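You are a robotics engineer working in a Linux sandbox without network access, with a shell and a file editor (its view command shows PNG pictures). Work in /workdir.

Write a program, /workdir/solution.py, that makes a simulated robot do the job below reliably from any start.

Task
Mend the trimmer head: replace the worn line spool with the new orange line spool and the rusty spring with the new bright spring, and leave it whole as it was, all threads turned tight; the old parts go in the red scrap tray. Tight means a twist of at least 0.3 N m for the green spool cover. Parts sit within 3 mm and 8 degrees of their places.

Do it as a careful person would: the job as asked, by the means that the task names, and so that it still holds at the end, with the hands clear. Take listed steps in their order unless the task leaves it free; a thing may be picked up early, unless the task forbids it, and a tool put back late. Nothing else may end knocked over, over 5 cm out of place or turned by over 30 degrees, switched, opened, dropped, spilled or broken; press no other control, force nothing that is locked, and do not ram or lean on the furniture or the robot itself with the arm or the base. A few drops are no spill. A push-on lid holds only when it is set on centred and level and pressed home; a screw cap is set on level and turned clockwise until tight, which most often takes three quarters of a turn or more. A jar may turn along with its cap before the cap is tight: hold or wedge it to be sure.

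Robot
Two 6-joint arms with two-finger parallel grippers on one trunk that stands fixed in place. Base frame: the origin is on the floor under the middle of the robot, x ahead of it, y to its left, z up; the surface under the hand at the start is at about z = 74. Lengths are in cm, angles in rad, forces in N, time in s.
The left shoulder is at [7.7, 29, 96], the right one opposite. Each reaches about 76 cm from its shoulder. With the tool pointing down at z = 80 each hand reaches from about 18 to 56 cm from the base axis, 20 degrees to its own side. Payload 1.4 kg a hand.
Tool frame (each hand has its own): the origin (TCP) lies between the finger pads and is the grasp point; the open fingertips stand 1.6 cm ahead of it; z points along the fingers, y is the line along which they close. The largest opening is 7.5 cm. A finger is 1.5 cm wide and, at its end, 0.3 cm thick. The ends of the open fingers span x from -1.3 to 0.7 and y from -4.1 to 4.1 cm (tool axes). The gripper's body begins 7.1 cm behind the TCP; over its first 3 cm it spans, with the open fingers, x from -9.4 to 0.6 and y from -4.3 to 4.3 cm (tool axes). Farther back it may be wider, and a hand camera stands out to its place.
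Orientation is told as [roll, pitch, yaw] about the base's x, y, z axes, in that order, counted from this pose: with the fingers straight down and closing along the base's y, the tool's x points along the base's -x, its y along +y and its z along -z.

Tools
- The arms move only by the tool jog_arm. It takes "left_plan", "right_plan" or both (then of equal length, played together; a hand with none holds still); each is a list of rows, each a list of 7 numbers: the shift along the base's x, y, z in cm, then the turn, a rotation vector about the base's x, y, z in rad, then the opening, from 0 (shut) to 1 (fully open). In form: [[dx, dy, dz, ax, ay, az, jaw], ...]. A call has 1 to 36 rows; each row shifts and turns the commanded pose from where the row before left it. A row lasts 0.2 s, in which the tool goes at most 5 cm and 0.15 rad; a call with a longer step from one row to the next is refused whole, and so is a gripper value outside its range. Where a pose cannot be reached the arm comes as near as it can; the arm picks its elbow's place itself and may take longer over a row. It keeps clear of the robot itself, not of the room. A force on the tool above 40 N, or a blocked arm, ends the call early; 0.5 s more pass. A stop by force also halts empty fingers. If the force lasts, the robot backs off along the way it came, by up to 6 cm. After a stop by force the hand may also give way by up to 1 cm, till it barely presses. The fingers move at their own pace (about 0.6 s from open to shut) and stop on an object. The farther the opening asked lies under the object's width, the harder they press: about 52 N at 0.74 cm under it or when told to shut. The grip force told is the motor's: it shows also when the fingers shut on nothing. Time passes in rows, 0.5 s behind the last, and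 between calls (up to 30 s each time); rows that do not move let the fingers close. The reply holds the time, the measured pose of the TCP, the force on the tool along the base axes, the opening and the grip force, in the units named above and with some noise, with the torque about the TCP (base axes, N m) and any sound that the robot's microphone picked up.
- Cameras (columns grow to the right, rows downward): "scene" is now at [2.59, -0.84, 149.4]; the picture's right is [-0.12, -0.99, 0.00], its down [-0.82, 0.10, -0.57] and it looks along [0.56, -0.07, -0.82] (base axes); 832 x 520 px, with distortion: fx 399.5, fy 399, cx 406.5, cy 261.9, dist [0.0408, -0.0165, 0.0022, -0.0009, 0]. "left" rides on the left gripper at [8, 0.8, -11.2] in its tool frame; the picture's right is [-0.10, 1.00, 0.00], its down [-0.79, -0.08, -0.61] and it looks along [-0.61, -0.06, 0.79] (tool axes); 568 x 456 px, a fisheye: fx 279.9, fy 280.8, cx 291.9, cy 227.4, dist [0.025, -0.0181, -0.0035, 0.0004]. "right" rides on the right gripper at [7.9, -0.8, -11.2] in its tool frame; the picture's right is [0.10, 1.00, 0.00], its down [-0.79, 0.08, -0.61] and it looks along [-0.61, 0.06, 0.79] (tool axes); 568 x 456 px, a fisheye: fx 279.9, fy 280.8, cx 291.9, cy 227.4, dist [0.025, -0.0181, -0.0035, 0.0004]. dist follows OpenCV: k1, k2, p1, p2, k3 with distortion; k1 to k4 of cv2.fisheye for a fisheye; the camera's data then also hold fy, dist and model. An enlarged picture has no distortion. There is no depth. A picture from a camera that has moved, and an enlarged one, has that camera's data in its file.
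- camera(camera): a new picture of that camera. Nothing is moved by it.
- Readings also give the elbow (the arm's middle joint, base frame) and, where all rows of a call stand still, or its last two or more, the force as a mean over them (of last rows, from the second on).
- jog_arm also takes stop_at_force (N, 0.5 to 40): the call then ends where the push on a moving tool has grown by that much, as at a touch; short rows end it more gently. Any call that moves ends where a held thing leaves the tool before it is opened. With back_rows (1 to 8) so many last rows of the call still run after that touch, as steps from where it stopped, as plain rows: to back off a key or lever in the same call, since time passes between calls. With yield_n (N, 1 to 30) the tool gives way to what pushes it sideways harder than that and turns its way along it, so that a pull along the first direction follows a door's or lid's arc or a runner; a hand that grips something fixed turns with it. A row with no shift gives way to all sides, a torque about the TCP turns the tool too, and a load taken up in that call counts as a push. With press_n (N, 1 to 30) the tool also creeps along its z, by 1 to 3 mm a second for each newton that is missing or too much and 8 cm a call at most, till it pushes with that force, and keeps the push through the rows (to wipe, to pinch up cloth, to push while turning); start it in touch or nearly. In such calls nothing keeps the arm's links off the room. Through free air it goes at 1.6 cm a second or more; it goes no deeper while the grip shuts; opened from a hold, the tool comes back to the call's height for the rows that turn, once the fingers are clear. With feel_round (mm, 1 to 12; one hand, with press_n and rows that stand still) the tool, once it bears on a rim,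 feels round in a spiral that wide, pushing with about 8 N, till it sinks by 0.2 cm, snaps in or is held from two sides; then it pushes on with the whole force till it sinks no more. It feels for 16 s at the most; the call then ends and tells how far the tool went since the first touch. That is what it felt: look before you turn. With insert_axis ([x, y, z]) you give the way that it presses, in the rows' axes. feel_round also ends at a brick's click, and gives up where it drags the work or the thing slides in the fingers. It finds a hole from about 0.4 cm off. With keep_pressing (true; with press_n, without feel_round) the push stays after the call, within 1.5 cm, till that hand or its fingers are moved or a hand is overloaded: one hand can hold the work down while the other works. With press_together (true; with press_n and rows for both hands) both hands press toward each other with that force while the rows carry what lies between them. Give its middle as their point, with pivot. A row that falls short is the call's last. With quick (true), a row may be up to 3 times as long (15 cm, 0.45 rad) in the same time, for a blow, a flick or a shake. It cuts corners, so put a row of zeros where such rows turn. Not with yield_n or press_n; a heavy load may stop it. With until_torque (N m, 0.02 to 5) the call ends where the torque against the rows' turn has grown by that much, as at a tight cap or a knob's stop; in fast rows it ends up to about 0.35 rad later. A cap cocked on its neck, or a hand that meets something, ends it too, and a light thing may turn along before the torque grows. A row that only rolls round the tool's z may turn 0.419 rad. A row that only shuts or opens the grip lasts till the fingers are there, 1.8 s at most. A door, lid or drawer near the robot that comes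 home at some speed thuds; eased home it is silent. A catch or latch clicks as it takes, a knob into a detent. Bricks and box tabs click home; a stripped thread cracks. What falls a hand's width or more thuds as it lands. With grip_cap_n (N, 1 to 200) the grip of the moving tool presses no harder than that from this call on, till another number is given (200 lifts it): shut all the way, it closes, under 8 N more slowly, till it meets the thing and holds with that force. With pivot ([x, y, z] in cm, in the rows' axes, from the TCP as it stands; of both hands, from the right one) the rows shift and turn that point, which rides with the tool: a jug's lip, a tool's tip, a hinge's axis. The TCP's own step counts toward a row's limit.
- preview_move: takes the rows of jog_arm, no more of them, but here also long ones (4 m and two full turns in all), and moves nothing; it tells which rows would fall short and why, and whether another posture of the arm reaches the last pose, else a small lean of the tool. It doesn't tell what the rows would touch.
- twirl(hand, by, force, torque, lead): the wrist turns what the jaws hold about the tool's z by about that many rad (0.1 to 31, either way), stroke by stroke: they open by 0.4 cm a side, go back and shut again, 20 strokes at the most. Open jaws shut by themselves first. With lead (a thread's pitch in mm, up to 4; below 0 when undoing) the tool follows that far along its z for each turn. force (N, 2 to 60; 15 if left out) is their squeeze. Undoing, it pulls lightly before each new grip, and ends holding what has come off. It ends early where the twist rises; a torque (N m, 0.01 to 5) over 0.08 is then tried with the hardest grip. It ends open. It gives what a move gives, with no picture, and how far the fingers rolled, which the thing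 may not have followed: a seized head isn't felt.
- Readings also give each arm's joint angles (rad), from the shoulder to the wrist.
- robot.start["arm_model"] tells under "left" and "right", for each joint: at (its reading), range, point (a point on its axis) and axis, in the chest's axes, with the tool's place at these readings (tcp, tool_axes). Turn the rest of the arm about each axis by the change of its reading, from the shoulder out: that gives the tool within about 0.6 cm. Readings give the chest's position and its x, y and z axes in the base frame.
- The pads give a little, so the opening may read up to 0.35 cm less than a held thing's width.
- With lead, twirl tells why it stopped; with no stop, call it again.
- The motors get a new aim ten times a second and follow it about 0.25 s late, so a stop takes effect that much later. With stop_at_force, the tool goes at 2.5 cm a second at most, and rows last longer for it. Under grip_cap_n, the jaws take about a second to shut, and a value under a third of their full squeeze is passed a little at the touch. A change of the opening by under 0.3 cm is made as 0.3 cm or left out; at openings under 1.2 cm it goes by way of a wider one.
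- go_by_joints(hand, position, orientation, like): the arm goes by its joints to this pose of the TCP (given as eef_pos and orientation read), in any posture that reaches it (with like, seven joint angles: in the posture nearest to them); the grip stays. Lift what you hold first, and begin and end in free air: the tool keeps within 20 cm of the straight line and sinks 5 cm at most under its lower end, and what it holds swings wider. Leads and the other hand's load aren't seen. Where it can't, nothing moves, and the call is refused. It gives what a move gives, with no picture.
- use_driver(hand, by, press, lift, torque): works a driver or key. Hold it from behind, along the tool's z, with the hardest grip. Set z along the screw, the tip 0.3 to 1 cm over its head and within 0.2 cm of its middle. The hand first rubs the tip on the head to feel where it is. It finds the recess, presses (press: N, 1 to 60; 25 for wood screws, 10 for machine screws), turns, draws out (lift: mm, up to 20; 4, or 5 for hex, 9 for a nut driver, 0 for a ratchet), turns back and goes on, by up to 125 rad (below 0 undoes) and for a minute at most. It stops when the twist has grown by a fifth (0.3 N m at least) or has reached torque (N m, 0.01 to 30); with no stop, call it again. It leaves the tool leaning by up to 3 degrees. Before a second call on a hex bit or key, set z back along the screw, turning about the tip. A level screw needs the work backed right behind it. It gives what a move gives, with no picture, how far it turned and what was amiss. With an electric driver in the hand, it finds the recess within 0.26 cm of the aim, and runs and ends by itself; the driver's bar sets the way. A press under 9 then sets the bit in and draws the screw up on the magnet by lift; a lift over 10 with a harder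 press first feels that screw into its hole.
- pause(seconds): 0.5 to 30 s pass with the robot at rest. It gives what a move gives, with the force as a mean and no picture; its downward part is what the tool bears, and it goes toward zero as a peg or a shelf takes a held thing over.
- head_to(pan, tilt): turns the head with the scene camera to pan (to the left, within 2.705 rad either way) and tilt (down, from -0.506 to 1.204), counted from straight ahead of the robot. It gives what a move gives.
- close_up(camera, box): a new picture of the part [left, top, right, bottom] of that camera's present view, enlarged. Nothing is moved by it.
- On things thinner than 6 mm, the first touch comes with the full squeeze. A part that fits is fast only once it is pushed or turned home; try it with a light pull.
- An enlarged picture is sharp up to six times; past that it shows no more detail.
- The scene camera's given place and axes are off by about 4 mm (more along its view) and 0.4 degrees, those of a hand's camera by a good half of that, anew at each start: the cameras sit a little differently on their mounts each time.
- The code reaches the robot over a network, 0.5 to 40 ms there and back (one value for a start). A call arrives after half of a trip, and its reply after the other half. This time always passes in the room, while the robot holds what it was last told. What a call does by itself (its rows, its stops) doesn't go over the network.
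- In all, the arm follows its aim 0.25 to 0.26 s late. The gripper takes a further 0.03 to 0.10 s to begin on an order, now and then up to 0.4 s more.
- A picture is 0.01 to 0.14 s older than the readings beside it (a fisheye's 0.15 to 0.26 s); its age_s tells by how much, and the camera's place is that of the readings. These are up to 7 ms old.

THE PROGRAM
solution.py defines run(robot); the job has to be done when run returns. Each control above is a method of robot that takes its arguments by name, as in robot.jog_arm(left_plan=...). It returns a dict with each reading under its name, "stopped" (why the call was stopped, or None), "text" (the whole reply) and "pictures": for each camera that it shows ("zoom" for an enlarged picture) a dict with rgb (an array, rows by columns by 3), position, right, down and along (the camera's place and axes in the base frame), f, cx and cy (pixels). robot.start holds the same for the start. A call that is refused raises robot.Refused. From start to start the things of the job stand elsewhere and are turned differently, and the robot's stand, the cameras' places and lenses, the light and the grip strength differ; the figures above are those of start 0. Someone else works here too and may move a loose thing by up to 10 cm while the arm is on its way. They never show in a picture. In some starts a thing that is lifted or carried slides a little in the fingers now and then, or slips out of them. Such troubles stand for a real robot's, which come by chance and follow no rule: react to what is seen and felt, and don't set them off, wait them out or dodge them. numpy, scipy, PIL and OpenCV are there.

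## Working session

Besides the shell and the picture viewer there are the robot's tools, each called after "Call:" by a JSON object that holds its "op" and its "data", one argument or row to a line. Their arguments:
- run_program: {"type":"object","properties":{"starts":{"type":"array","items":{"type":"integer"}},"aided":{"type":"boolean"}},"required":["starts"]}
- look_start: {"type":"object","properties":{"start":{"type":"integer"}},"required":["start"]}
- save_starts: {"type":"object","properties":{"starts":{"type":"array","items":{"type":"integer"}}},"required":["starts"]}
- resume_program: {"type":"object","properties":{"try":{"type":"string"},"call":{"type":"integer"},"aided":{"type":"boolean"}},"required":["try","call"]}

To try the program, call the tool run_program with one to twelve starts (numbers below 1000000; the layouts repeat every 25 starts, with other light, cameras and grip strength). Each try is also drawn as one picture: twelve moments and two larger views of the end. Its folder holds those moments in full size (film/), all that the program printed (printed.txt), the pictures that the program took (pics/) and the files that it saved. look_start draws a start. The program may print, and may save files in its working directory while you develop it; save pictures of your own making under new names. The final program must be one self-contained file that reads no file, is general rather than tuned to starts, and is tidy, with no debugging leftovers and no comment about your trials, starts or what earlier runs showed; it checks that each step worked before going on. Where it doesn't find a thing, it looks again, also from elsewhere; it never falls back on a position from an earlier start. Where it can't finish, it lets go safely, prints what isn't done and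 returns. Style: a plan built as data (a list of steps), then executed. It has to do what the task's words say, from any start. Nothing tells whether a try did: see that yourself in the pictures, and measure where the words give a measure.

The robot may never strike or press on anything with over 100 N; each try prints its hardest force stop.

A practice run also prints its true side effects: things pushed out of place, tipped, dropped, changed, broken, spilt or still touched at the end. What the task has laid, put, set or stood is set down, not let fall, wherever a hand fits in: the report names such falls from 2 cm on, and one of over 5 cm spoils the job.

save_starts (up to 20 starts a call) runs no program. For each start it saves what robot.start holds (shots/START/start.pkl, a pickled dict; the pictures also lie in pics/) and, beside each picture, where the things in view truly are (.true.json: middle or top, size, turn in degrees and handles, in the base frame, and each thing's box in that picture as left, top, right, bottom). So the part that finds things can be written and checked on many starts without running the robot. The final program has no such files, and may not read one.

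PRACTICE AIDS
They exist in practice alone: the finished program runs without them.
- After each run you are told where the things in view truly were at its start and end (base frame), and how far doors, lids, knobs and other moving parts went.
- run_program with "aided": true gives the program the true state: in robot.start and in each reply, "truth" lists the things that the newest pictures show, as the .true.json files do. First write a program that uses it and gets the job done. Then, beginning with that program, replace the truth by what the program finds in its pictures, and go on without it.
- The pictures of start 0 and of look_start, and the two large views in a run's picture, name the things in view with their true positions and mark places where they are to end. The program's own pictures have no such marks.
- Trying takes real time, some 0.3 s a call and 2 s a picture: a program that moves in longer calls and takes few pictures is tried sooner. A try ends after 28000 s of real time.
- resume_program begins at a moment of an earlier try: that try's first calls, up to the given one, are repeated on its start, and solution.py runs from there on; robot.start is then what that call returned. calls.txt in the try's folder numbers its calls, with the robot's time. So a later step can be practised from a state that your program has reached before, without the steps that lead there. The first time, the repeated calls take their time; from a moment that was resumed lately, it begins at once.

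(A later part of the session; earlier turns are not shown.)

```bash
cd /workdir/dev && cat s5.py
```

```text
# ---------------------------------------------------------------- handling

HOVER = 4.5             # height over a grasp from which the hand looks
ATTEMPTS = 5
TIGHT = 0.45            # N m beyond the twist of free running, which leaves room for the reading's error


class Job:
    def __init__(self, robot):
        self.bench = Bench(robot)
        self.known = self.bench.known
        self.arms = [Arm(robot, 'left'), Arm(robot, 'right')]

    # ------------------------------------------------------------ getting about

    def travel(self, arm, goal):
        """Up, across and down, no higher than it takes to clear what stands between."""
        points = hand_points(max(arm.width, 0))
        if arm.load:
            points = np.vstack([points, arm.hold.local(arm.load.shape.skin())])
        for level in np.arange(min(arm.pose.p[2], goal.p[2], self.bench.table + 18), self.bench.table + 18.1, 0.5):
            start, end = (pose.raised(max(0, level - pose.p[2])) for pose in (arm.pose, goal))
            swept = np.vstack([pose.place(points) for pose in start.line_to(end, np.linspace(0, 1, 30))])
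            if not self.bench.blocked(swept, 1.5, but=arm.load):
                break
        for pose, pace in ((start, 0.8), (end, 3.0), (goal, 1.2)):
            shift, turn = arm.pose.way_to(pose)
            if np.linalg.norm(shift) > 0.3 or np.linalg.norm(turn) > 0.05:
                arm.go(pose, pace)

    def park(self):
        for arm in self.arms:
            if np.linalg.norm(arm.pose.p - arm.parking.p) > 2:
                self.travel(arm, arm.parking)

    def nearest_first(self, point):
        return sorted(self.arms, key=lambda arm: apart(point, arm.base))

    # ------------------------------------------------------------ looking

    def views(self):
        """Pictures of the table: straight ahead, with the head turned, then from each hand held over it."""
        for pan in (0.0, 0.3, -0.3):
            yield self.bench.camera, self.bench.overview(pan)
        for arm in self.arms:
            for yaw in np.sign(arm.base[1]) * np.array([20, -15, -50]) * DEG:
                point = arm.base + 40 * radial(yaw) + (self.bench.table + 20) * UP
                self.travel(arm, Pose(point, tool_axes(yaw, 0)))
                yield arm.camera, arm.camera.picture()
            self.park()

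    def find(self, *things):
        """Looks, with the arms out of the way, where these things are now."""
        for thing in things:
            self.park()
            if not self.bench.confirm(thing):
                if not any(self.bench.search(camera, view, thing) for camera, view in self.views()):
                    raise Trouble(f'the {thing.name} is not to be seen')
        self.park()

    def take_bearings(self, arm):
        """Corrects the arm's readings by how its camera sees the board; gives that view."""
        board = self.known[BOARD]
        view = arm.camera.close_up(board.p + 2 * UP, 10)
        seen = BOARD.fit(view, board, slack=1.2)
        if not seen:
            raise Trouble(f'the {arm.name} hand does not see the board')
        correction = board @ seen.inverse()
        arm.correct(correction @ arm.pose)
        view.pose = correction @ view.pose
        return view

    def sight(self, arm, part, guess, slack, tilt=0.07):
        view = arm.camera.close_up(part.middle(guess), part.shape.radius + 3)
        pose = part.fit(view, guess, slack, tilt)
        if not pose:
            raise Trouble(f'the {arm.name} hand does not see the {part.name} where it was')
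        return pose.unspun()

    def check_hold(self, arm):
        """Feels that the load is still there, and sees how it sits between the fingers."""
        if not arm.grips(arm.load):
            raise Trouble(f'the {arm.load.name} has slipped from the grip')
        seen = self.sight(arm, arm.load, arm.pose @ arm.hold.inverse(), slack=0.5, tilt=0.1)
        seen = arm.pose.inverse() @ seen
        axes = tool_axes(0, np.arctan2(-seen.R[0, 2], -seen.R[2, 2]))
        arm.hold = Pose(-axes @ seen.p, axes)

    # ------------------------------------------------------------ choosing how to hold

    def stance(self, arm, part, pose, hold):
        """The pose, spun so that the arm can hold the part there in this way and clear all else; or None."""
        bearing = arm.chain.bearing(pose.p)
        easy = tool_axes(bearing, 20 * DEG)
        options = sorted((pose.unspun().spun(bearing + k * 15 * DEG) for k in range(24)),
                         key=lambda option: -np.sum((option @ hold).R * easy))
        for spare in (2, 0):
            for option in options[:9]:
                tool = option @ hold
                if not self.bench.blocked(tool.place(hand_points(part.opening + spare)), 0.3, but=part):
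                    if arm.can_reach(tool) and arm.can_reach(tool.raised(HOVER)):
                        return option
                    break
        return None

    def route(self, part, pose, spots, leans):
        """A way to take the part from the pose to one of the spots in one grip, or None."""
        for lean, arm in product(leans, self.nearest_first(self.known[BOARD].p)):
            hold = part.hold(lean * DEG)
            first = self.stance(arm, part, pose, hold)
            for spot in spots if first else ():
                last = self.stance(arm, part, spot, hold)
                if last:
                    return arm, hold, first, last
        return None

    def next_leg(self, part, place):
        """The route to the place, or else to a spot on the mat from which there is one."""
        usual, any_lean = range(20, 46, 3), range(20, 63, 3)
        goals = self.bench.spots(part, place)[:6]
        route = self.route(part, self.known[part], goals, usual)
        if route:
            return place, route
        for spot in self.bench.spots(part, 'mat'):
            route = self.route(part, self.known[part], [spot], any_lean)
            if route and self.route(part, spot, goals, usual):
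                return 'mat', route
        raise Trouble(f'no hand can take the {part.name} from where it is to the {place}')

    # ------------------------------------------------------------ taking up and setting down

    def pick(self, arm, part, pose, hold):
        spin = pose.unspun().inverse() @ pose
        in_head = self.bench.place_of(part) == 'head'
        arm.open(part.opening)
        self.travel(arm, (pose @ hold).raised(HOVER))
        for slack, height in ((0.9, 1.5), (0.4, 0)):
            if in_head:
                self.take_bearings(arm)
            else:
                pose = self.sight(arm, part, pose, slack) @ spin
            arm.go((pose @ hold).raised(height), pace=0.7)
        arm.settle(pose @ hold, 0.1)
        arm.grip(part)
        arm.load, arm.hold = part, hold

    def release(self, arm):
        part = arm.load
        if not arm.grips(part):
            raise Trouble(f'the {part.name} has slipped from the grip')
        self.known[part] = (arm.pose @ arm.hold.inverse()).unspun()
        arm.open(part.opening)
        arm.go(arm.pose.raised(HOVER), pace=0.8)

    def insert(self, arm, seat):
        """Lines the load up over the head and lowers it into its seat."""
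        part = arm.load
        over = seat.raised(part.entry - part.seat + 0.5)
        self.travel(arm, (over @ arm.hold).raised(1.8))
        for attempt in range(ATTEMPTS):
            for _ in range(4):
                self.take_bearings(arm)
                self.check_hold(arm)
                shift, turn = arm.pose.way_to(over @ arm.hold)
                near = np.linalg.norm(shift) < 0.25 and np.linalg.norm(turn) < 0.04
                if not near:
                    arm.go(over @ arm.hold, pace=0.4)
                arm.settle(over @ arm.hold, 0.06)
                if near:
                    break
            arm.slide((seat @ arm.hold).raised(-0.4 - 0.3 * attempt), pace=0.3)
            if arm.pose.p[2] - (seat @ arm.hold).p[2] < 0.3:
                return
            arm.slide((over @ arm.hold).raised(1), pace=0.5)
        raise Trouble(f'the {part.name} does not go into its seat')

    def set_down(self, arm, spot, place):
        """Looks whether the spot is still free, and lowers the load until it stands."""
        self.travel(arm, (spot @ arm.hold).raised(HOVER))
        self.check_hold(arm)
        view = arm.camera.picture()
        if place == 'tray':
            tray = TRAY.fit(view, self.known[TRAY], slack=1.2)
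            if not tray:
                raise Trouble('the scrap tray is not where it was')
            spot = Pose(tray.place(self.known[TRAY].local(spot.p)), spot.R)
        elif not self.is_bare(view, arm, spot):
            raise Trouble(f'something is in the way of the {arm.load.name}')
        self.lower(arm, spot @ arm.hold)

    @staticmethod
    def is_bare(view, arm, spot):
        shape = arm.load.shape
        points = np.vstack([spot.p + r * circle(int(8 * r)) for r in np.arange(0.5, shape.radius + 1.5, 0.7)])
        rays = points[:, None] + (view.pose.p - points)[:, None] * np.linspace(0, 1, 40)[:, None]
        hidden = shape.holds(arm.hold.place(arm.pose.local(rays)), 0.5).any(axis=1)
        colours = view.sample(points[None], cv2.GaussianBlur(view.rgb, (0, 0), 2))[0]
        return np.sum((is_mat(colours) < 0.3) & colours.any(axis=1) & ~hidden) < 6

    def lower(self, arm, tool):
        """Lowers the tool to about this pose, until what it holds stops it."""
        arm.go(tool.raised(1.2), pace=1.0)
        arm.settle(tool.raised(1.2), 0.2)
        for depth in np.arange(0.4, 2.5, 0.4):
            arm.slide(tool.raised(-depth), pace=0.3)
            if arm.pose.p[2] > tool.p[2] - depth + 0.3:
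                return
        raise Trouble(f'the {arm.load.name} meets nothing to stand on')

    def set_aside(self, arm):
        for spot in self.bench.spots(arm.load, 'mat'):
            last = self.stance(arm, arm.load, spot, arm.hold)
            if last:
                self.set_down(arm, last, 'mat')
                self.release(arm)
                return
        raise Trouble(f'there is no room for the {arm.load.name}')

    def let_go(self):
        """Sets down what the hands still carry, opens them and takes them away."""
        for arm in self.arms:
            arm.rest()
            if arm.load and arm.grips(arm.load):
                self.set_aside(arm)
            elif arm.jaw == 0:
                arm.open(min(arm.width + 2, Arm.WIDEST))
        self.park()

    # ------------------------------------------------------------ turning the cover

    def collar_pose(self, arm, height, yaw):
        head = self.known[BOARD].p
        return Pose(head).raised(height).spun(arm.chain.bearing(head) + yaw) @ COVER.hold(20 * DEG)

    def turning_arm(self):
        """The arm nearest to the head, and how far it can turn the cover to either side."""
        arm = self.nearest_first(self.known[BOARD].p)[0]
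        for span in np.arange(60, 10, -6) * DEG:
            if all(arm.solve(self.collar_pose(arm, COVER.seat + 1.5, yaw))[1] for yaw in (-span, span)):
                return arm, span
        raise Trouble('the head is out of reach')

    def take_collar(self, arm, height, yaw):
        """Goes round the cover with open fingers and grips it; gives the height at which it is seen."""
        if apart(arm.pose.p, self.known[BOARD].p) > 2:
            arm.open(COVER.opening)
            self.travel(arm, self.collar_pose(arm, height + HOVER, 0))
            self.take_bearings(arm)
            arm.go(self.collar_pose(arm, height + 1, 0), pace=1.0)
        else:
            arm.go(arm.pose.raised(1), pace=1.0)
        arm.go(self.collar_pose(arm, height + 1, yaw))
        height = self.cover_height(arm, height)
        arm.go(self.collar_pose(arm, height, yaw), pace=0.7)
        arm.settle(self.collar_pose(arm, height, yaw), 0.12)
        arm.grip(COVER)
        return height

    def cover_height(self, arm, height):
        head = Pose(self.known[BOARD].p)
        cover = COVER.fit(self.take_bearings(arm), head.raised(height), slack=0.5, tilt=0.05)
        if not cover or apart(cover.p, head.p) > 0.7 or cover.tilt > 8 * DEG:
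            raise Trouble('the cover does not sit square on the head')
        return cover.p[2] - head.p[2]

    def turn_cover(self, arm, yaw, rise):
        """Turns the held cover to this yaw with a light pull or push; gives the twist that is felt."""
        pinch = Pose(PINCH * UP)
        start = arm.pose @ pinch
        end = Pose(start.p, self.collar_pose(arm, 0, yaw).R)
        turn = start.way_to(end)[1][2]
        shares = np.linspace(0, 1, int(abs(turn) / (4 * DEG)) + 2)[1:]
        arm.follow([pose.raised(rise) @ pinch.inverse() for pose in start.line_to(end, shares)])
        if not arm.grips(COVER):
            raise Trouble('the fingers have slipped off the cover')
        return -np.sign(turn) * arm.torque[2]

    def unscrew(self):
        """Turns the cover until it lifts off; gives the arm that then holds it."""
        arm, span = self.turning_arm()
        height = COVER_HOME
        for stroke in range(int(4 * np.pi / span)):
            height = self.take_collar(arm, height, -span)
            gripped_at = arm.pose.p[2]
            for yaw in np.linspace(-span, span, 7)[1:]:
                twist = self.turn_cover(arm, yaw, rise=0.4)
                if arm.pose.p[2] > gripped_at + 0.6 or (stroke and twist > 0.6):
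                    break
            seated = arm.pose
            arm.slide(seated.raised(1.5), pace=0.3)
            if arm.pose.p[2] > gripped_at + 0.9:
                arm.load, arm.hold = COVER, COVER.hold(20 * DEG)
                arm.go(self.collar_pose(arm, height + 1.8, 0))
                return arm
            arm.open(COVER.opening)
        raise Trouble('the cover does not come off')

    # ------------------------------------------------------------ the steps

    def survey(self):
        self.park()
        view = self.bench.overview()
        self.bench.map_worktop()
        self.find(BOARD)
        self.bench.map_clutter(view)
        self.find(TRAY, COVER, NEW_SPOOL, NEW_SPRING)
        for part in (OLD_SPOOL, OLD_SPRING):
            self.known[part] = self.bench.seat_of(part)

    def take_off_cover(self):
        self.find(COVER)
        if self.bench.place_of(COVER) == 'head':
            self.bench.overview()
            self.set_aside(self.unscrew())
        self.bring(COVER, 'mat')

    def bring(self, part, place):
        for _ in range(4):
            self.find(part, *[TRAY] * (place == 'tray'))
            if self.bench.place_of(part) == place:
                return
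            self.find(*[other for other in PARTS if other is not part and self.bench.place_of(other) == 'mat'])
            self.bench.overview()
            stop, (arm, hold, first, last) = self.next_leg(part, place)
            self.pick(arm, part, first, hold)
            if stop == 'head':
                self.insert(arm, last)
            else:
                self.set_down(arm, last, stop)
            self.release(arm)
        raise Trouble(f'the {part.name} is not yet in its place')

    def tighten_cover(self):
        self.bring(COVER, 'head')
        arm, span = self.turning_arm()
        height, felt = COVER.seat, [0.2]
        for _ in range(int(4 * np.pi / span)):
            height = self.take_collar(arm, height, span)
            yaw, gain = span, 0
            while yaw > -span + DEG and gain < TIGHT:
                yaw = max(-span, yaw - (12 if gain < 0.1 else 4) * DEG)
                felt.append(self.turn_cover(arm, yaw, rise=-0.3))
                gain = felt[-1] - np.clip(np.median(felt), 0.1, 0.3)
            arm.open(COVER.opening)
            if gain >= TIGHT:
                arm.go(arm.pose.raised(2), pace=0.8)
                if self.cover_height(arm, height) > COVER_HOME + 0.3:
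                    raise Trouble('the cover binds before it is home')
                return
        raise Trouble('the cover does not get tight')

    def check_all(self):
        self.find(TRAY, COVER, OLD_SPOOL, OLD_SPRING)
        for part in (OLD_SPOOL, OLD_SPRING):
            if self.bench.place_of(part) != 'tray':
                self.bring(part, 'tray')
        if self.bench.place_of(COVER) != 'head':
            raise Trouble('the cover is not on the head')


# ---------------------------------------------------------------- the plan

PLAN = [
    ('find the head, the tray and the new parts', Job.survey),
    ('unscrew the cover and set it aside', Job.take_off_cover),
    ('put the worn spool in the scrap tray', Job.bring, OLD_SPOOL, 'tray'),
    ('put the rusty spring in the scrap tray', Job.bring, OLD_SPRING, 'tray'),
    ('set the bright spring on its post', Job.bring, NEW_SPRING, 'head'),
    ('set the orange spool over the spring', Job.bring, NEW_SPOOL, 'head'),
    ('set the cover on and screw it tight', Job.tighten_cover),
    ('take the hands away and look the work over', Job.check_all),
]


def carry_out(job, title, step, *arguments):
    """Each step begins by looking how things stand, so after trouble it is simply taken again."""
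    for _ in range(ATTEMPTS):
        try:
            job.let_go()
            step(job, *arguments)
            return True
        except (Trouble, job.bench.robot.Refused) as trouble:
            print(f'Trouble in "{title}": {trouble}')
    return False


def run(robot):
    job = Job(robot)
    for number, entry in enumerate(PLAN):
        if not carry_out(job, *entry):
            job.let_go()
            print('Not done: ' + '; '.join(title for title, *_ in PLAN[number:]))
            return
        print('Done: ' + entry[0])
```

```bash
cd /workdir/dev && cat dbg.py md.sh mk.sh ../lg.sh off.py; ls ../runs | tail -5; ls ../runs/021_start0
```

```text
# ======== development layer
import pickle, time, traceback
np.set_printoptions(precision=2, suppress=True, linewidth=220)
NAMES = {'spool cover': 'green spool cover', 'worn spool': 'worn line spool', 'orange spool': 'orange line spool', 'rusty spring': 'rusty spring', 'bright spring': 'bright spring', 'scrap tray': 'red scrap tray'}
class Spy:
    def __init__(s, robot):
        s._r = robot; s.start = robot.start; s.Refused = robot.Refused; s.n = 0; s.t = 0; s.truth = {}; s.pics = 0; s.log = []; s.t0 = time.time()
    def __getattr__(s, name):
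        def call(**kw):
            r = getattr(s._r, name)(**kw); s.n += 1; s.t = r.get('t', s.t); s.last = r
            if r.get('pictures'): s.pics += 1; s.picn = s.n
            if 'truth' in r: s.truth = {t['name']: t for t in r['truth']}
            ex = {k: v for k, v in r.items() if not k.startswith(('left', 'right', 'chest', 'head', 't', 'pictures', 'stop')) and 'times' not in k}
            if ex: say('  EXTRA', ex)
            if r.get('stopped'): say('  STOPPED', r['stopped'], r.get('left_width'), r.get('right_width'))
            return r
        return call
LOG = open('log.txt', 'w')
import builtins
def say(*a): builtins.print('[%d %.0fs]' % (SPY.n, SPY.t), *a, file=LOG, flush=True)
def print(*a):
    say(*a)
    if not a[0].startswith('Done'): builtins.print('[%d]' % SPY.n, *a)
def tru(th):
    t = SPY.truth.get(NAMES.get(th.name)); return (t['centre'], t['yaw'], t['tilt']) if t else ''
def wrap(cls, name, after=None, before=None):
    f = getattr(cls, name)
    def g(*a, **k):
        if before: before(*a, **k)
        r = f(*a, **k)
        if after: after(r, *a, **k)
        return r
    setattr(cls, name, g)
def fitted(r, shape, view, colour, guess, slack, tilt):
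    th = [t for t in (*PARTS, BOARD, TRAY) if t.shape is shape and t.colour is colour][0]
    if tilt > 0.2 and r[1] < shape.LEAST_MATCH: return
    SPY.log.append(dict(n=SPY.picn, k=SPY.pics, thing=th.name, view=(view.pose.p, view.pose.R), guess=(guess.p, guess.R), slack=slack, tilt=tilt, fit=(r[0].p, r[0].R), match=r[1], truth=tru(th)))
    say('   fit#%d' % SPY.pics, 'S' if view.pose.p[2] > 130 else 'H', th.name[:12], 'm%.2f' % r[1], th.middle(r[0]), 'd', r[0].p - guess.p, 'ax', np.degrees(r[0].R[:2, 2]).round(1), tru(th))
wrap(Solid, 'fit', fitted); wrap(Coil, 'fit', fitted)
def held(arm): return (arm.load.middle(arm.pose @ arm.hold.inverse()), tru(arm.load), 'w', arm.width) if arm.load else ()
wrap(Job, 'next_leg', lambda r, job, part, place: say('LEG', part.name, r[0], r[1][0].name, 'lean', round(180 - r[1][1].tilt / DEG), r[1][2].p, r[1][3].p))
wrap(Job, 'check_hold', lambda r, job, arm: say('  hold', arm.hold.p, 'lean %.1f' % (180 - arm.hold.tilt / DEG), arm.width))
wrap(Arm, 'grip', lambda r, arm, part: say('  grip', arm.pose.p, arm.width, tru(part)))
wrap(Job, 'release', lambda r, job, arm: say('  released'), lambda job, arm: say('  release', *held(arm)))
wrap(Arm, 'slide', lambda r, arm, pose, pace: pace <= 0.3 and say('  slid, short by', arm.pose.p - pose.p, *held(arm)), lambda arm, pose, pace: pace <= 0.3 and arm.load and say('  slide from', *held(arm)))
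TW = []
wrap(Job, 'turn_cover', lambda r, job, arm, yaw, rise: TW.append('%.2f' % r))
def flush(arm, *a):
    if TW: say('  twists', ' '.join(TW), arm.pose.p, tru(COVER)); TW.clear()
wrap(Arm, 'open', None, flush); wrap(Job, 'travel', None, lambda job, arm, goal: flush(arm))
_run = run
def run(robot):
    global SPY
    SPY = Spy(robot)
    try: _run(SPY)
    except Exception: traceback.print_exc(file=__import__('sys').stdout)
    finally:
        pickle.dump(SPY.log, open('fits.pkl', 'wb')); print('real %.0fs, pics %d' % (time.time() - SPY.t0, SPY.pics))
./mk.sh s1.py s2.py s3.py s4.py s5.py dbg.py
#!/bin/bash
cd /workdir/dev; cat "$@" > ../solution.py
#!/bin/bash
# lg.sh run from to
awk -v a=${2:-0} -v b=${3:-9999} '{n=substr($1,2)+0; if(n>=a&&n<=b)print}' /workdir/runs/$1/log.txt | grep -v -e 'times;' -e 'stops so far' -e STOPPED | sed 's/  */ /g; s/\[ /[/g; s/ \]/]/g; s/; the commanded pose.*//; s/board of the/board/' | cut -c1-170
for k in '12345': exec(compile(open(f'/workdir/dev/s{k}.py').read(),f's{k}.py','exec'))
import pickle,glob,time,sys
from PIL import Image
np.set_printoptions(precision=2,suppress=True,linewidth=200)
def load(f):
    d=pickle.load(open(f,'rb')); return View(d['pic'],Pose()),d
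019_start22
019_start23
019_start24
020_start0
021_start0
calls.txt
film
film.png
fits.pkl
log.txt
pics
printed.txt
solution.py
```

```bash
cd /workdir && cat runs/021_start0/printed.txt; ./lg.sh 021_start0 0 200 | grep -v ' S ' | head -90
```

```text
[146] Trouble in "unscrew the cover and set it aside": the left arm was stopped: stopped in row 7 (left hand): the force on the tool passed its limit at 51 N (the readings are from after the stop); the commanded pose is now the measured one
[149] Trouble in "unscrew the cover and set it aside": the left arm was stopped: stopped in row 7 (left hand): the held thing left the tool; the commanded pose is now the measured one
[259] Trouble in "put the rusty spring in the scrap tray": the right arm was stopped: stopped in row 10 (right hand): the held thing left the tool; the commanded pose is now the measured one
[282] Trouble in "put the rusty spring in the scrap tray": the right arm was stopped: stopped in row 6 (right hand): the held thing left the tool; the commanded pose is now the measured one
[412] Trouble in "set the cover on and screw it tight": the left hand does not see the spool cover where it was
[595] real 768s, pics 119
[19 16s] Done: find the head, the tray and the new parts
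[29 29s] fit#15 H board m0.74 [50.77 3.14 74.58] d [-0.34 -0.06 -0.03] ax [0.4 -0.6] 
[33 36s] fit#16 H board m0.56 [51.44 3.42 74.68] d [0.34 0.21 0.06] ax [-0.3 0.6] 
[33 36s] fit#16 H spool cover m0.80 [51.14 3.27 79.95] d [0.02 0.07 0.04] ax [0.5 -0.2] ([51.0, 3.0, 80.2], -90.0, 0)
[35 40s] grip [51.14 3.45 81.65] 5.11 ([51.0, 3.0, 80.2], -90.0, 0)
[42 55s] slid, short by [0.02 0.03 -1.36]
[42 55s] twists 0.44 0.18 0.18 0.19 0.19 0.19 [50.54 2.68 81.93] ([51.0, 3.0, 80.3], 28.0, 0)
[48 66s] fit#17 H board m0.59 [51.1 3.18 74.6] d [0. -0.02 -0.02] ax [-0.2 -0.1] 
[48 66s] fit#17 H spool cover m0.83 [51.15 3.28 80.05] d [0.03 0.08 0.1] ax [0.5 -0.1] ([51.0, 3.0, 80.3], 23.0, 0)
[52 72s] grip [51.18 3.41 81.7] 5.08 ([51.0, 3.0, 80.3], 23.0, 0)
[59 87s] slid, short by [-0.01 0.03 -1.3]
[59 87s] twists 0.15 0.16 0.18 0.15 0.14 0.14 [50.52 2.66 81.95] ([51.0, 3.0, 80.4], 142.0, 0)
[65 99s] fit#18 H board m0.56 [51.1 3.22 74.6] d [-0. 0.02 -0.01] ax [-0.1 0.1] 
[65 99s] fit#18 H spool cover m0.80 [51.16 3.27 80.14] d [0.04 0.07 0.09] ax [0.6 -0.2] ([51.0, 3.0, 80.4], 142.0, 0)
[69 105s] grip [51.25 3.42 81.72] 5.08 ([51.0, 3.0, 80.4], 142.0, 0)
[76 120s] slid, short by [-0.03 -0.03 -1.36]
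[76 120s] twists 0.15 0.19 0.16 0.15 0.19 0.19 [50.51 2.66 81.96] ([51.0, 3.0, 80.5], -101.0, 0)
[82 132s] fit#19 H board m0.57 [51.08 3.22 74.63] d [-0.03 0.02 0.02] ax [0.1 -0.] 
[82 132s] fit#19 H spool cover m0.85 [51.15 3.27 80.23] d [0.03 0.07 0.09] ax [0.4 -0.1] ([51.0, 3.0, 80.5], -115.0, 0)
[85 137s] grip [51.19 3.43 81.79] 5.08 ([51.0, 3.0, 80.5], -114.0, 0)
[92 152s] slid, short by [-0.02 -0.04 -1.35]
[92 152s] twists 0.15 0.16 0.15 0.18 0.18 0.16 [50.67 2.87 82.05] ([51.0, 3.0, 80.6], 4.0, 0)
[98 163s] fit#20 H board m0.56 [51.12 3.2 74.61] d [0.01 -0. -0.] ax [-0. 0.1] 
[98 163s] fit#20 H spool cover m0.86 [51.15 3.26 80.31] d [0.03 0.06 0.08] ax [0.5 -0.2] ([51.0, 3.0, 80.6], -13.0, 0)
[102 169s] grip [51.21 3.4 81.91] 5.0 ([51.0, 3.0, 80.6], -13.0, 0)
[109 185s] slid, short by [-0.03 0.01 -1.31]
[109 185s] twists 0.21 0.16 0.16 0.17 0.17 0.19 [50.46 2.56 82.23] ([51.0, 3.0, 80.7], 107.0, 0)
[115 197s] fit#21 H board m0.56 [51.13 3.2 74.6] d [0.02 0. -0.01] ax [0. -0.] 
[115 197s] fit#21 H spool cover m0.89 [51.15 3.26 80.41] d [0.03 0.07 0.1] ax [0.4 -0.1] ([51.0, 3.0, 80.7], 107.0, 0)
[119 202s] grip [51.13 3.4 81.97] 4.97 ([51.0, 3.0, 80.7], 107.0, 0)
[126 218s] slid, short by [0.02 0.01 -1.36]
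[126 218s] twists 0.18 0.19 0.17 0.16 0.12 0.17 [50.44 2.56 82.25] ([51.0, 3.0, 80.8], -134.0, 0)
[132 229s] fit#22 H board m0.56 [51.08 3.17 74.63] d [-0.02 -0.03 0.02] ax [0.1 0.1] 
[132 229s] fit#22 H spool cover m0.88 [51.13 3.26 80.5] d [0.02 0.06 0.09] ax [0.3 -0.1] ([51.0, 3.0, 80.8], -135.0, 0)
[136 234s] grip [51.2 3.41 82.09] 4.97 ([51.0, 3.0, 80.8], -135.0, 0)
[143 250s] slid, short by [0.05 0. -0.4]
[144 254s] twists 0.17 0.13 0.11 0.08 0.07 0.11 [50.85 3.23 82.29] ([51.0, 3.0, 80.8], -75.0, 0)
[146 258s] Trouble in "unscrew the cover and set it aside": the left arm was stopped: stopped in row 7 (left hand): the force on the tool passed its limit at 51 N (the re
[149 265s] Trouble in "unscrew the cover and set it aside": the left arm was stopped: stopped in row 7 (left hand): the held thing left the tool
[162 286s] fit#25 H board m0.67 [50.88 3.05 74.7] d [-0.23 -0.14 0.09] ax [0.1 -0.6] 
[166 294s] fit#26 H board m0.55 [51.31 3.41 74.52] d [0.2 0.2 -0.09] ax [-0. 0.6] 
[166 294s] fit#26 H spool cover m0.86 [51.12 3.25 80.48] d [0.01 0.05 0.57] ax [0.2 -0.] ([51.0, 3.0, 80.8], -78.0, 0)
[171 300s] grip [51.2 3.43 82.2] 4.97 ([51.0, 3.0, 80.8], -78.0, 0)
[178 315s] slid, short by [0.28 -0.19 0.64]
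[179 319s] twists 0.16 0.16 0.08 0.12 0.12 0.09 [50.8 3.31 83.92] ([51.0, 3.0, 82.5], -17.0, 0)
[184 328s] fit#27 H spool cover m0.88 [36.67 3.15 79.43] d [0. -0. 0.11] ax [0.5 -0.6] ([36.8, 3.1, 79.7], -28.0, 0)
[184 328s] hold [-0.21 -0.01 3.19] lean 19.9 4.97
[187 331s] slide from [36.96 3.08 76.32] ([37.0, 2.9, 76.6], -28.0, 0) w 4.97
[188 333s] slid, short by [-0.16 0.12 0.39] [36.84 3.13 75.31] ([36.9, 3.0, 75.6], -28.0, 1) w 4.97
[188 333s] release [36.84 3.13 75.31] ([36.9, 3.0, 75.6], -28.0, 1) w 4.97
[191 338s] released
[193 344s] Done: unscrew the cover and set it aside
```

View /workdir/runs/021_start0/film.png

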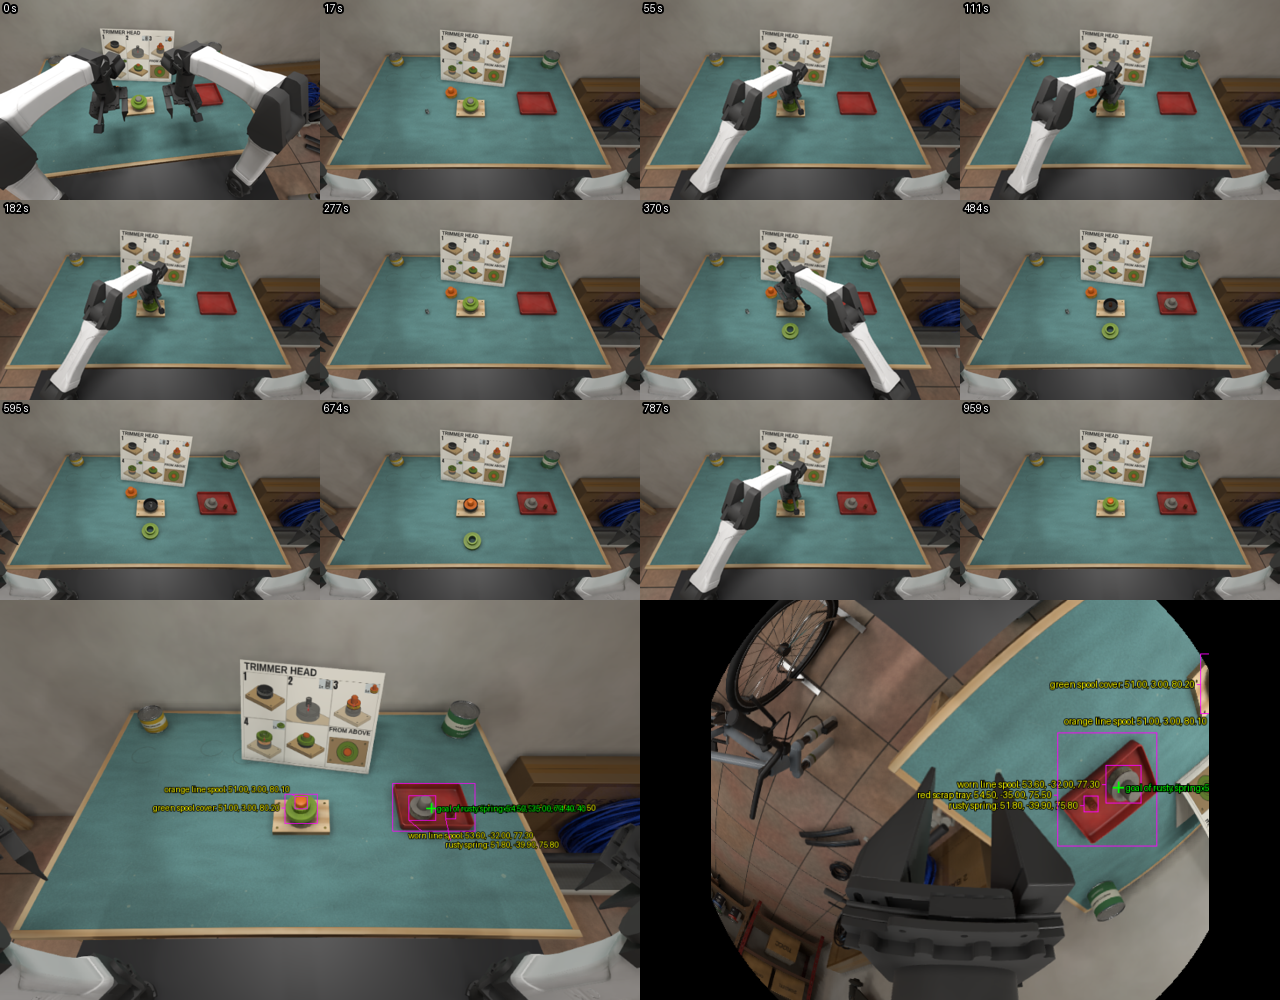

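```bash
cd /workdir && ./lg.sh 021_start0 193 600 | grep -v ' S ' | cut -c1-150 | head -130
```

```text
[193 344s] Done: unscrew the cover and set it aside
[201 346s] LEG worn spool tray right lean 23 [51.2 3.22 76.91] [53.38 -31.62 74.11]
[207 361s] fit#37 H board m0.79 [51.14 4.19 75.25] d [0.06 1.01 0.64] ax [-1.5 -1.8] 
[210 365s] fit#38 H board m0.80 [51.18 3.28 74.86] d [0.08 0.08 0.25] ax [0.1 -0.1] 
[220 376s] grip [51.31 3.31 82.47] 3.25 ([51.1, 3.0, 80.1], -88.0, 0)
[225 386s] fit#39 H worn spool m0.80 [52.77 -31.68 80.28] d [-0.41 -0.19 -1.24] ax [-1. -0.1] ([52.4, -30.6, 81.1], -126.0, 2)
[225 386s] hold [0.28 0.19 6.22] lean 21.8 3.25
[227 387s] fit#40 H scrap tray m0.78 [55.19 -36.35 74.65] d [0.81 -1.8 -0.57] ax [0.2 2.5] ([54.5, -35.0, 75.5], -90.0, 0)
[228 389s] slide from [54.33 -33.28 77.54] ([54.0, -32.1, 78.3], -126.0, 2) w 3.25
[229 392s] slid, short by [-0.13 0.07 0.7] [54.07 -33.33 76.61] ([53.7, -32.1, 77.5], -126.0, 3) w 3.25
[229 392s] release [54.07 -33.33 76.61] ([53.7, -32.1, 77.5], -126.0, 3) w 3.25
[232 397s] released
[236 403s] Done: put the worn spool in the scrap tray
[244 410s] LEG rusty spring tray right lean 20 [51.13 3.17 76.91] [51.37 -39.61 74.11]
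[249 422s] fit#49 H board m0.80 [51.24 2.87 74.38] d [0.14 -0.33 -0.24] ax [-0.2 0.] 
[252 426s] fit#50 H board m0.73 [51.12 3.22 74.66] d [0.02 0.02 0.05] ax [0.1 0.1] 
[258 434s] grip [51.46 3.56 79.9] 1.78 ([51.1, 3.0, 78.7], -95.0, 0)
[259 437s] Trouble in "put the rusty spring in the scrap tray": the right arm was stopped: stopped in row 10 (right hand): the held thing left the too
[271 449s] LEG rusty spring tray right lean 20 [51.16 3.19 76.91] [51.37 -39.61 74.11]
[276 461s] fit#57 H board m0.80 [51.09 3.16 74.54] d [-0.01 -0.04 -0.08] ax [-0.1 -0.2] 
[279 464s] fit#58 H board m0.78 [51.01 3.52 74.83] d [-0.1 0.31 0.22] ax [0.3 0.3] 
[281 468s] grip [51.16 3.48 79.54] 1.78 ([51.0, 3.0, 78.6], -99.0, 0)
[282 471s] Trouble in "put the rusty spring in the scrap tray": the right arm was stopped: stopped in row 6 (right hand): the held thing left the tool
[294 483s] LEG rusty spring tray right lean 23 [51.16 3.19 76.91] [51.37 -39.61 74.11]
[298 493s] fit#65 H board m0.78 [50.99 3.18 74.43] d [-0.11 -0.02 -0.18] ax [-0.3 -0.4] 
[301 497s] fit#66 H board m0.74 [51.22 3.15 74.6] d [0.11 -0.06 -0.01] ax [0.2 0.2] 
[308 506s] grip [51. 3.12 79.41] 1.78 ([51.1, 2.9, 78.7], -97.0, 0)
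[313 517s] fit#67 H rusty spring m0.46 [51.25 -39.65 80.14] d [-0.09 -0.17 0.18] ax [1. 0.] ([50.9, -38.8, 80.7], -146.0, 3)
[313 517s] hold [-0.21 0.19 2.1] lean 23.6 1.78
[315 518s] fit#68 H scrap tray m0.82 [55.2 -36.13 74.58] d [0.82 -1.58 -0.63] ax [0.2 2.5] ([54.5, -35.0, 75.5], -90.0, 0)
[317 522s] slide from [52.35 -41.19 76.37] ([52.1, -40.0, 76.9], -146.0, 2) w 1.78
[318 524s] slid, short by [-0.18 -0.02 0.52] [52.02 -41.2 75.23] ([51.8, -39.9, 75.8], -146.0, 2) w 1.78
[318 524s] release [52.02 -41.2 75.23] ([51.8, -39.9, 75.8], -146.0, 2) w 1.78
[321 529s] released
[325 535s] Done: put the rusty spring in the scrap tray
[331 538s] LEG bright spring head left lean 20 [48.8 27.75 73.71] [51.1 3.2 76.91]
[335 546s] fit#75 H bright sprin m0.36 [48.45 27.32 74.85] d [-0.39 -0.39 -0.26] ax [1.4 -1.3] ([48.6, 27.4, 75.4], 79.0, 0)
[338 551s] fit#76 H bright sprin m0.40 [48.47 27.29 74.91] d [0.01 -0.04 0.06] ax [1.4 -1.1] ([48.6, 27.4, 75.4], 79.0, 0)
[342 557s] grip [48.32 27.33 75.79] 1.82 ([48.6, 27.4, 75.4], 79.0, 0)
[346 566s] fit#77 H board m0.82 [50.8 2.95 74.55] d [-0.3 -0.24 -0.06] ax [0.2 -0.6] 
[348 567s] fit#78 H bright sprin m0.43 [51.37 3.34 82.77] d [0.02 -0.05 0.07] ax [-0.2 1.2] ([51.2, 3.2, 83.1], 51.0, 2)
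[348 567s] hold [-0.24 0.02 2.25] lean 20.0 1.82
[355 574s] fit#79 H board m0.80 [51.17 3.25 74.74] d [0.08 0.05 0.12] ax [-0.4 0.1] 
[357 576s] fit#80 H bright sprin m0.45 [51.08 3.09 80.63] d [0. 0.02 0.03] ax [0. -0.2] ([50.9, 2.9, 80.9], 51.0, 1)
[357 576s] hold [-0.23 0. 2.23] lean 19.9 1.82
[358 577s] slide from [51.11 3.19 80.63] ([50.9, 2.9, 80.9], 51.0, 1) w 1.82
[359 581s] slid, short by [-0.01 -0.05 0.3] [51.09 3.15 78.21] ([51.0, 2.9, 78.6], 51.0, 1) w 1.82
[359 581s] release [51.09 3.15 78.21] ([51.0, 2.9, 78.6], 51.0, 1) w 1.82
[362 586s] released
[364 592s] Done: set the bright spring on its post
[369 595s] LEG orange spool head left lean 26 [62.29 15.38 73.71] [51.1 3.2 76.91]
[374 605s] fit#85 H orange spool m0.90 [62.18 15.62 76.42] d [-0.09 0.24 -0.18] ax [-0.3 -0.1] ([62.1, 15.1, 76.9], 174.0, 0)
[377 608s] fit#86 H orange spool m0.83 [62.13 15.26 76.43] d [-0.08 -0.33 0.] ax [0.3 -0.5] ([62.1, 15.1, 76.9], 174.0, 0)
[379 612s] grip [61.82 15.28 78.58] 3.29 ([62.1, 15.1, 76.9], 174.0, 0)
[384 621s] fit#87 H board m0.67 [51.17 3.16 74.6] d [0.06 -0.04 -0.01] ax [0.1 -0.1] 
[386 622s] fit#88 H orange spool m0.70 [51.04 3.22 84.89] d [0.09 -0.07 0.] ax [0.4 -0.] ([50.9, 3.0, 85.1], 157.0, 0)
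[386 622s] hold [-0.38 0.01 5.01] lean 26.3 3.29
[390 627s] fit#89 H board m0.69 [51.01 3.24 74.42] d [-0.1 0.04 -0.19] ax [0.2 -0.2] 
[392 628s] fit#90 H orange spool m0.69 [51.13 3.12 83.3] d [-0.06 -0.01 -0.01] ax [0.1 -0.] ([51.0, 2.9, 83.6], 157.0, 1)
[392 628s] hold [-0.39 0.04 4.99] lean 26.8 3.29
[398 634s] slide from [51.16 3.21 83.08] ([51.0, 2.9, 83.2], 157.0, 1) w 3.29
[399 638s] slid, short by [-0.13 -0.01 0.5] [50.97 3.19 79.9] ([50.9, 3.0, 80.2], 157.0, 1) w 3.29
[399 638s] release [50.97 3.19 79.9] ([50.9, 3.0, 80.2], 157.0, 1) w 3.29
[402 643s] released
[404 649s] Done: set the orange spool over the spring
[408 656s] LEG spool cover head left lean 20 [36.98 3.16 73.71] [51.1 3.2 78.91]
[412 663s] fit#94 H spool cover m0.00 [36.98 3.16 75.31] d [0. 0. 0.] ax [0. 0.] ([31.6, 1.8, 75.6], -29.0, 0)
[412 663s] Trouble in "set the cover on and screw it tight": the left hand does not see the spool cover where it was
[419 671s] LEG spool cover head left lean 20 [31.71 2.02 73.71] [51.1 3.2 78.91]
[423 682s] fit#99 H spool cover m0.94 [31.63 2.16 75.53] d [-0.07 0.15 0.22] ax [-0.1 -0.3] ([31.6, 1.8, 75.6], -29.0, 0)
[426 685s] fit#100 H spool cover m0.92 [31.65 2.21 75.48] d [0.01 0.06 -0.05] ax [0. -0.5] ([31.6, 1.8, 75.6], -29.0, 0)
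[428 689s] grip [31.69 2.22 77.34] 5.0 ([31.5, 1.7, 75.6], -29.0, 0)
[433 699s] fit#101 H board m0.66 [51.07 3.3 74.7] d [-0.03 0.1 0.08] ax [0.1 -0.2] 
[435 700s] fit#102 H spool cover m0.90 [50.68 3.01 85.18] d [-0.11 0.03 -0.13] ax [0.2 -0.] ([50.7, 2.7, 85.4], -14.0, 0)
[435 700s] hold [-0.08 0.02 3.43] lean 19.8 4.97
[441 706s] fit#103 H board m0.67 [51.24 3.39 74.68] d [0.14 0.19 0.07] ax [-0.1 0.1] 
[443 708s] fit#104 H spool cover m0.85 [51.02 3. 83.56] d [0.01 -0. -0.02] ax [-0.1 -0.1] ([51.0, 2.7, 83.8], -15.0, 0)
[443 708s] hold [-0.09 0.01 3.45] lean 19.7 4.97
[451 715s] fit#105 H board m0.67 [51.15 3.21 74.62] d [0.05 0.01 0.01] ax [-0. 0.1] 
[453 716s] fit#106 H spool cover m0.87 [51.09 3.24 83.72] d [0.01 0.02 0.02] ax [0.1 -0.2] ([51.1, 3.0, 84.0], -14.0, 0)
[453 716s] hold [-0.08 0. 3.42] lean 19.7 4.97
[453 716s] slide from [51.09 3.24 83.72] ([51.1, 3.0, 84.0], -14.0, 0) w 4.97
[454 720s] slid, short by [-0.15 0.01 0.39] [50.94 3.21 80.5] ([51.0, 3.0, 80.8], -14.0, 0) w 4.97
[454 720s] release [50.94 3.21 80.5] ([51.0, 3.0, 80.8], -14.0, 0) w 4.97
[457 725s] released
[464 740s] fit#108 H board m0.67 [50.86 2.91 74.53] d [-0.24 -0.29 -0.08] ax [0.1 0.1] 
[468 748s] fit#109 H board m0.72 [51.02 3.11 74.69] d [-0.09 -0.08 0.08] ax [0.4 -0.3] 
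[468 748s] fit#109 H spool cover m0.91 [51.03 3.17 80.56] d [-0.07 -0.03 0.04] ax [-0.3 -0.1] ([51.0, 3.0, 80.8], -14.0, 0)
[470 751s] grip [50.89 3.07 82.26] 4.97 ([51.0, 3.0, 80.8], -14.0, 0)
[480 769s] twists 0.19 0.18 0.17 0.16 0.15 0.15 0.13 0.17 0.16 0.16 [51.52 3.78 82.1] ([51.0, 3.0, 80.7], -135.0, 0)
[486 780s] fit#110 H board m0.72 [51.09 3.21 74.62] d [-0.02 0. 0.01] ax [0. 0.] 
[486 780s] fit#110 H spool cover m0.88 [51.03 3.16 80.46] d [-0.07 -0.04 -0.1] ax [-0.3 -0.1] ([51.0, 3.0, 80.7], -135.0, 0)
[490 786s] grip [50.99 3.13 82.17] 4.97 ([51.0, 3.0, 80.7], -135.0, 0)
[500 802s] twists 0.18 0.13 0.17 0.16 0.15 0.18 0.15 0.16 0.19 0.17 [51.52 3.73 81.99] ([51.0, 3.0, 80.6], 105.0, 0)
[506 814s] fit#111 H board m0.72 [51.08 3.21 74.63] d [-0.02 0.01 0.01] ax [-0. 0.] 
[506 814s] fit#111 H spool cover m0.84 [51.03 3.16 80.35] d [-0.07 -0.04 -0.1] ax [-0.2 -0.1] ([51.0, 3.0, 80.6], 105.0, 0)
[513 822s] grip [51.13 3.12 82.13] 4.97 ([51.0, 3.0, 80.6], 105.0, 0)
[523 840s] twists 0.17 0.18 0.18 0.15 0.13 0.17 0.14 0.16 0.18 0.15 [51.55 3.58 81.9] ([51.0, 3.0, 80.5], -15.0, 0)
[529 851s] fit#112 H board m0.73 [51.13 3.2 74.6] d [0.03 -0. -0.02] ax [0. -0.] 
[529 851s] fit#112 H spool cover m0.89 [51.03 3.17 80.26] d [-0.07 -0.03 -0.09] ax [-0.2 -0.1] ([51.0, 3.0, 80.5], -13.0, 0)
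[531 855s] grip [50.88 3.06 81.82] 4.97 ([51.0, 3.0, 80.5], -13.0, 0)
[541 872s] twists 0.15 0.15 0.09 0.14 0.20 0.16 0.13 0.15 0.13 0.16 [51.53 3.76 81.65] ([51.0, 3.0, 80.4], -134.0, 0)
[547 883s] fit#113 H board m0.73 [51.09 3.19 74.64] d [-0.01 -0.01 0.03] ax [0. 0.] 
[547 883s] fit#113 H spool cover m0.86 [51.03 3.16 80.17] d [-0.07 -0.03 -0.09] ax [-0.2 -0.1] ([51.0, 3.0, 80.4], -131.0, 0)
[551 889s] grip [50.97 3.1 81.65] 5.04 ([51.0, 3.0, 80.4], -131.0, 0)
[561 906s] twists 0.17 0.18 0.17 0.15 0.20 0.16 0.17 0.19 0.13 0.15 [51.56 3.71 81.54] ([51.0, 3.0, 80.3], 107.0, 0)
[567 918s] fit#114 H board m0.73 [51.11 3.17 74.58] d [0.01 -0.03 -0.04] ax [-0. 0.] 
[567 918s] fit#114 H spool cover m0.85 [51.03 3.16 80.06] d [-0.07 -0.04 -0.11] ax [-0.2 -0.] ([51.0, 3.0, 80.3], 107.0, 0)
[569 921s] grip [50.95 3.12 81.64] 5.0 ([51.0, 3.0, 80.3], 107.0, 0)
[581 941s] twists 0.23 0.18 0.17 0.15 0.15 0.15 0.13 0.22 0.47 0.59 0.61 0.64 [51.55 3.8 81.45] ([51.0, 3.0, 80.2], -11.0, 0)
[586 947s] fit#115 H board m0.62 [51.55 3.57 74.64] d [0.46 0.36 0.03] ax [-0.5 0.8] 
[586 947s] fit#115 H spool cover m0.81 [51.12 3.28 79.98] d [0.01 0.09 -0.08] ax [0.3 -0.2] ([51.0, 3.0, 80.2], -11.0, 0)
[586 947s] Done: set the cover on and screw it tight
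[595 959s] Done: take the hands away and look the work over
[595 959s] real 768s, pics 119
```

```bash
cd /workdir && sed -n 238,260p runs/021_start0/calls.txt | cut -c1-260
```

```text
238 409.7 s pause
239 409.7 s close_up
240 410.3 s close_up
241 410.4 s close_up
242 410.6 s close_up
243 410.7 s close_up
244 411.3 s camera
245 413.6 s jog_arm
246 420.2 s jog_arm
247 421.5 s jog_arm
248 422.5 s pause
249 422.6 s close_up
250 425.0 s jog_arm
251 426.0 s pause
252 426.0 s close_up
253 427.6 s jog_arm
254 428.7 s jog_arm
255 429.6 s jog_arm
256 430.5 s jog_arm
257 431.5 s jog_arm
258 433.8 s jog_arm
259 436.8 s jog_arm
260 437.9 s pause
```

```bash
cd /workdir/dev && cat t9.py | head -40; ls ../shots | head -30; ls ../runs/019_start22
```

```text
exec(open('off.py').read())
class Fake:
    def __init__(s,d): s.d=d; s.start=pickle.load(open('/workdir/shots/%s/start.pkl'%d.split('start')[1],'rb'))
    def head_to(s,**k): pass
    def pause(s,**k): return s.start
    def camera(s,camera): return {'pictures':{'scene':load(s.d+'/full.pkl')[1]['pic']}}
for d in sorted(glob.glob('/workdir/runs/01[89]_*')):
    job=Job(Fake(d)); b=job.bench; v=b.overview(); b.map_worktop()
    T={t['name']:np.array(t.get('centre',[0,0,0])) for t in load(d+'/full.pkl')[1]['truth']}
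    B=T['green spool cover']*[1,1,0]+[0,0,74]; out=[]
    truth={BOARD:B+[0,0,.9],TRAY:B+[3.5,-38,1.5],COVER:T['green spool cover'],NEW_SPOOL:T['orange line spool'],NEW_SPRING:T['bright spring']}
    for th,c in truth.items():
        C=b.candidates(v,th); e=[apart(v.at_level(p.p,c[2]),c) for p in C]
        out.append('%d/%d %.1f'%(np.argmin(e),len(e),min(e)) if e else 'NONE')
        b.known[th]=Pose(c-th.shape.height/2*UP)
        if th is BOARD: b.map_clutter(v)

    for p in (OLD_SPOOL,OLD_SPRING): b.known[p]=b.seat_of(p)
    t=time.time(); arm,span=job.turning_arm(); o2=['%s%d'%(arm.name[0],round(span/DEG))]
    for part,place in((COVER,'mat'),(OLD_SPOOL,'tray'),(OLD_SPRING,'tray'),(NEW_SPRING,'head'),(NEW_SPOOL,'head'),(COVER,'head')):
        for k in range(3):
            try: stop,(arm,hold,first,last)=job.next_leg(part,place)
            except Trouble as e: o2.append('FAIL'); b.known[part]=b.spots(part,place)[0]; break
            yo=lambda p:round((rotation_vector(p.R)[2]-arm.chain.bearing(p.p))/DEG)
            o2.append('%s%d'%(arm.name[0],round(180-hold.tilt/DEG))+('(%d,%d)'%(yo(first),yo(last)) if yo(first) or yo(last) else '')+('@%d,%d'%tuple(last.p[:2]) if stop!='head' else '')); b.known[part]=last.unspun()
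            if stop==place: break
    print(d[-7:],out,' '.join(o2),'%.1fs'%(time.time()-t))
0
1
10
11
12
13
14
15
16
17
18
19
2
20
21
22
23
24
3
4
5
6
7
8
9
calls.txt
film
film.png
full.pkl
full.png
head.pkl
head.png
pics
printed.txt
solution.py
spool.pkl
spool.png
spring.pkl
spring.png
tile.pkl
tile.png
```

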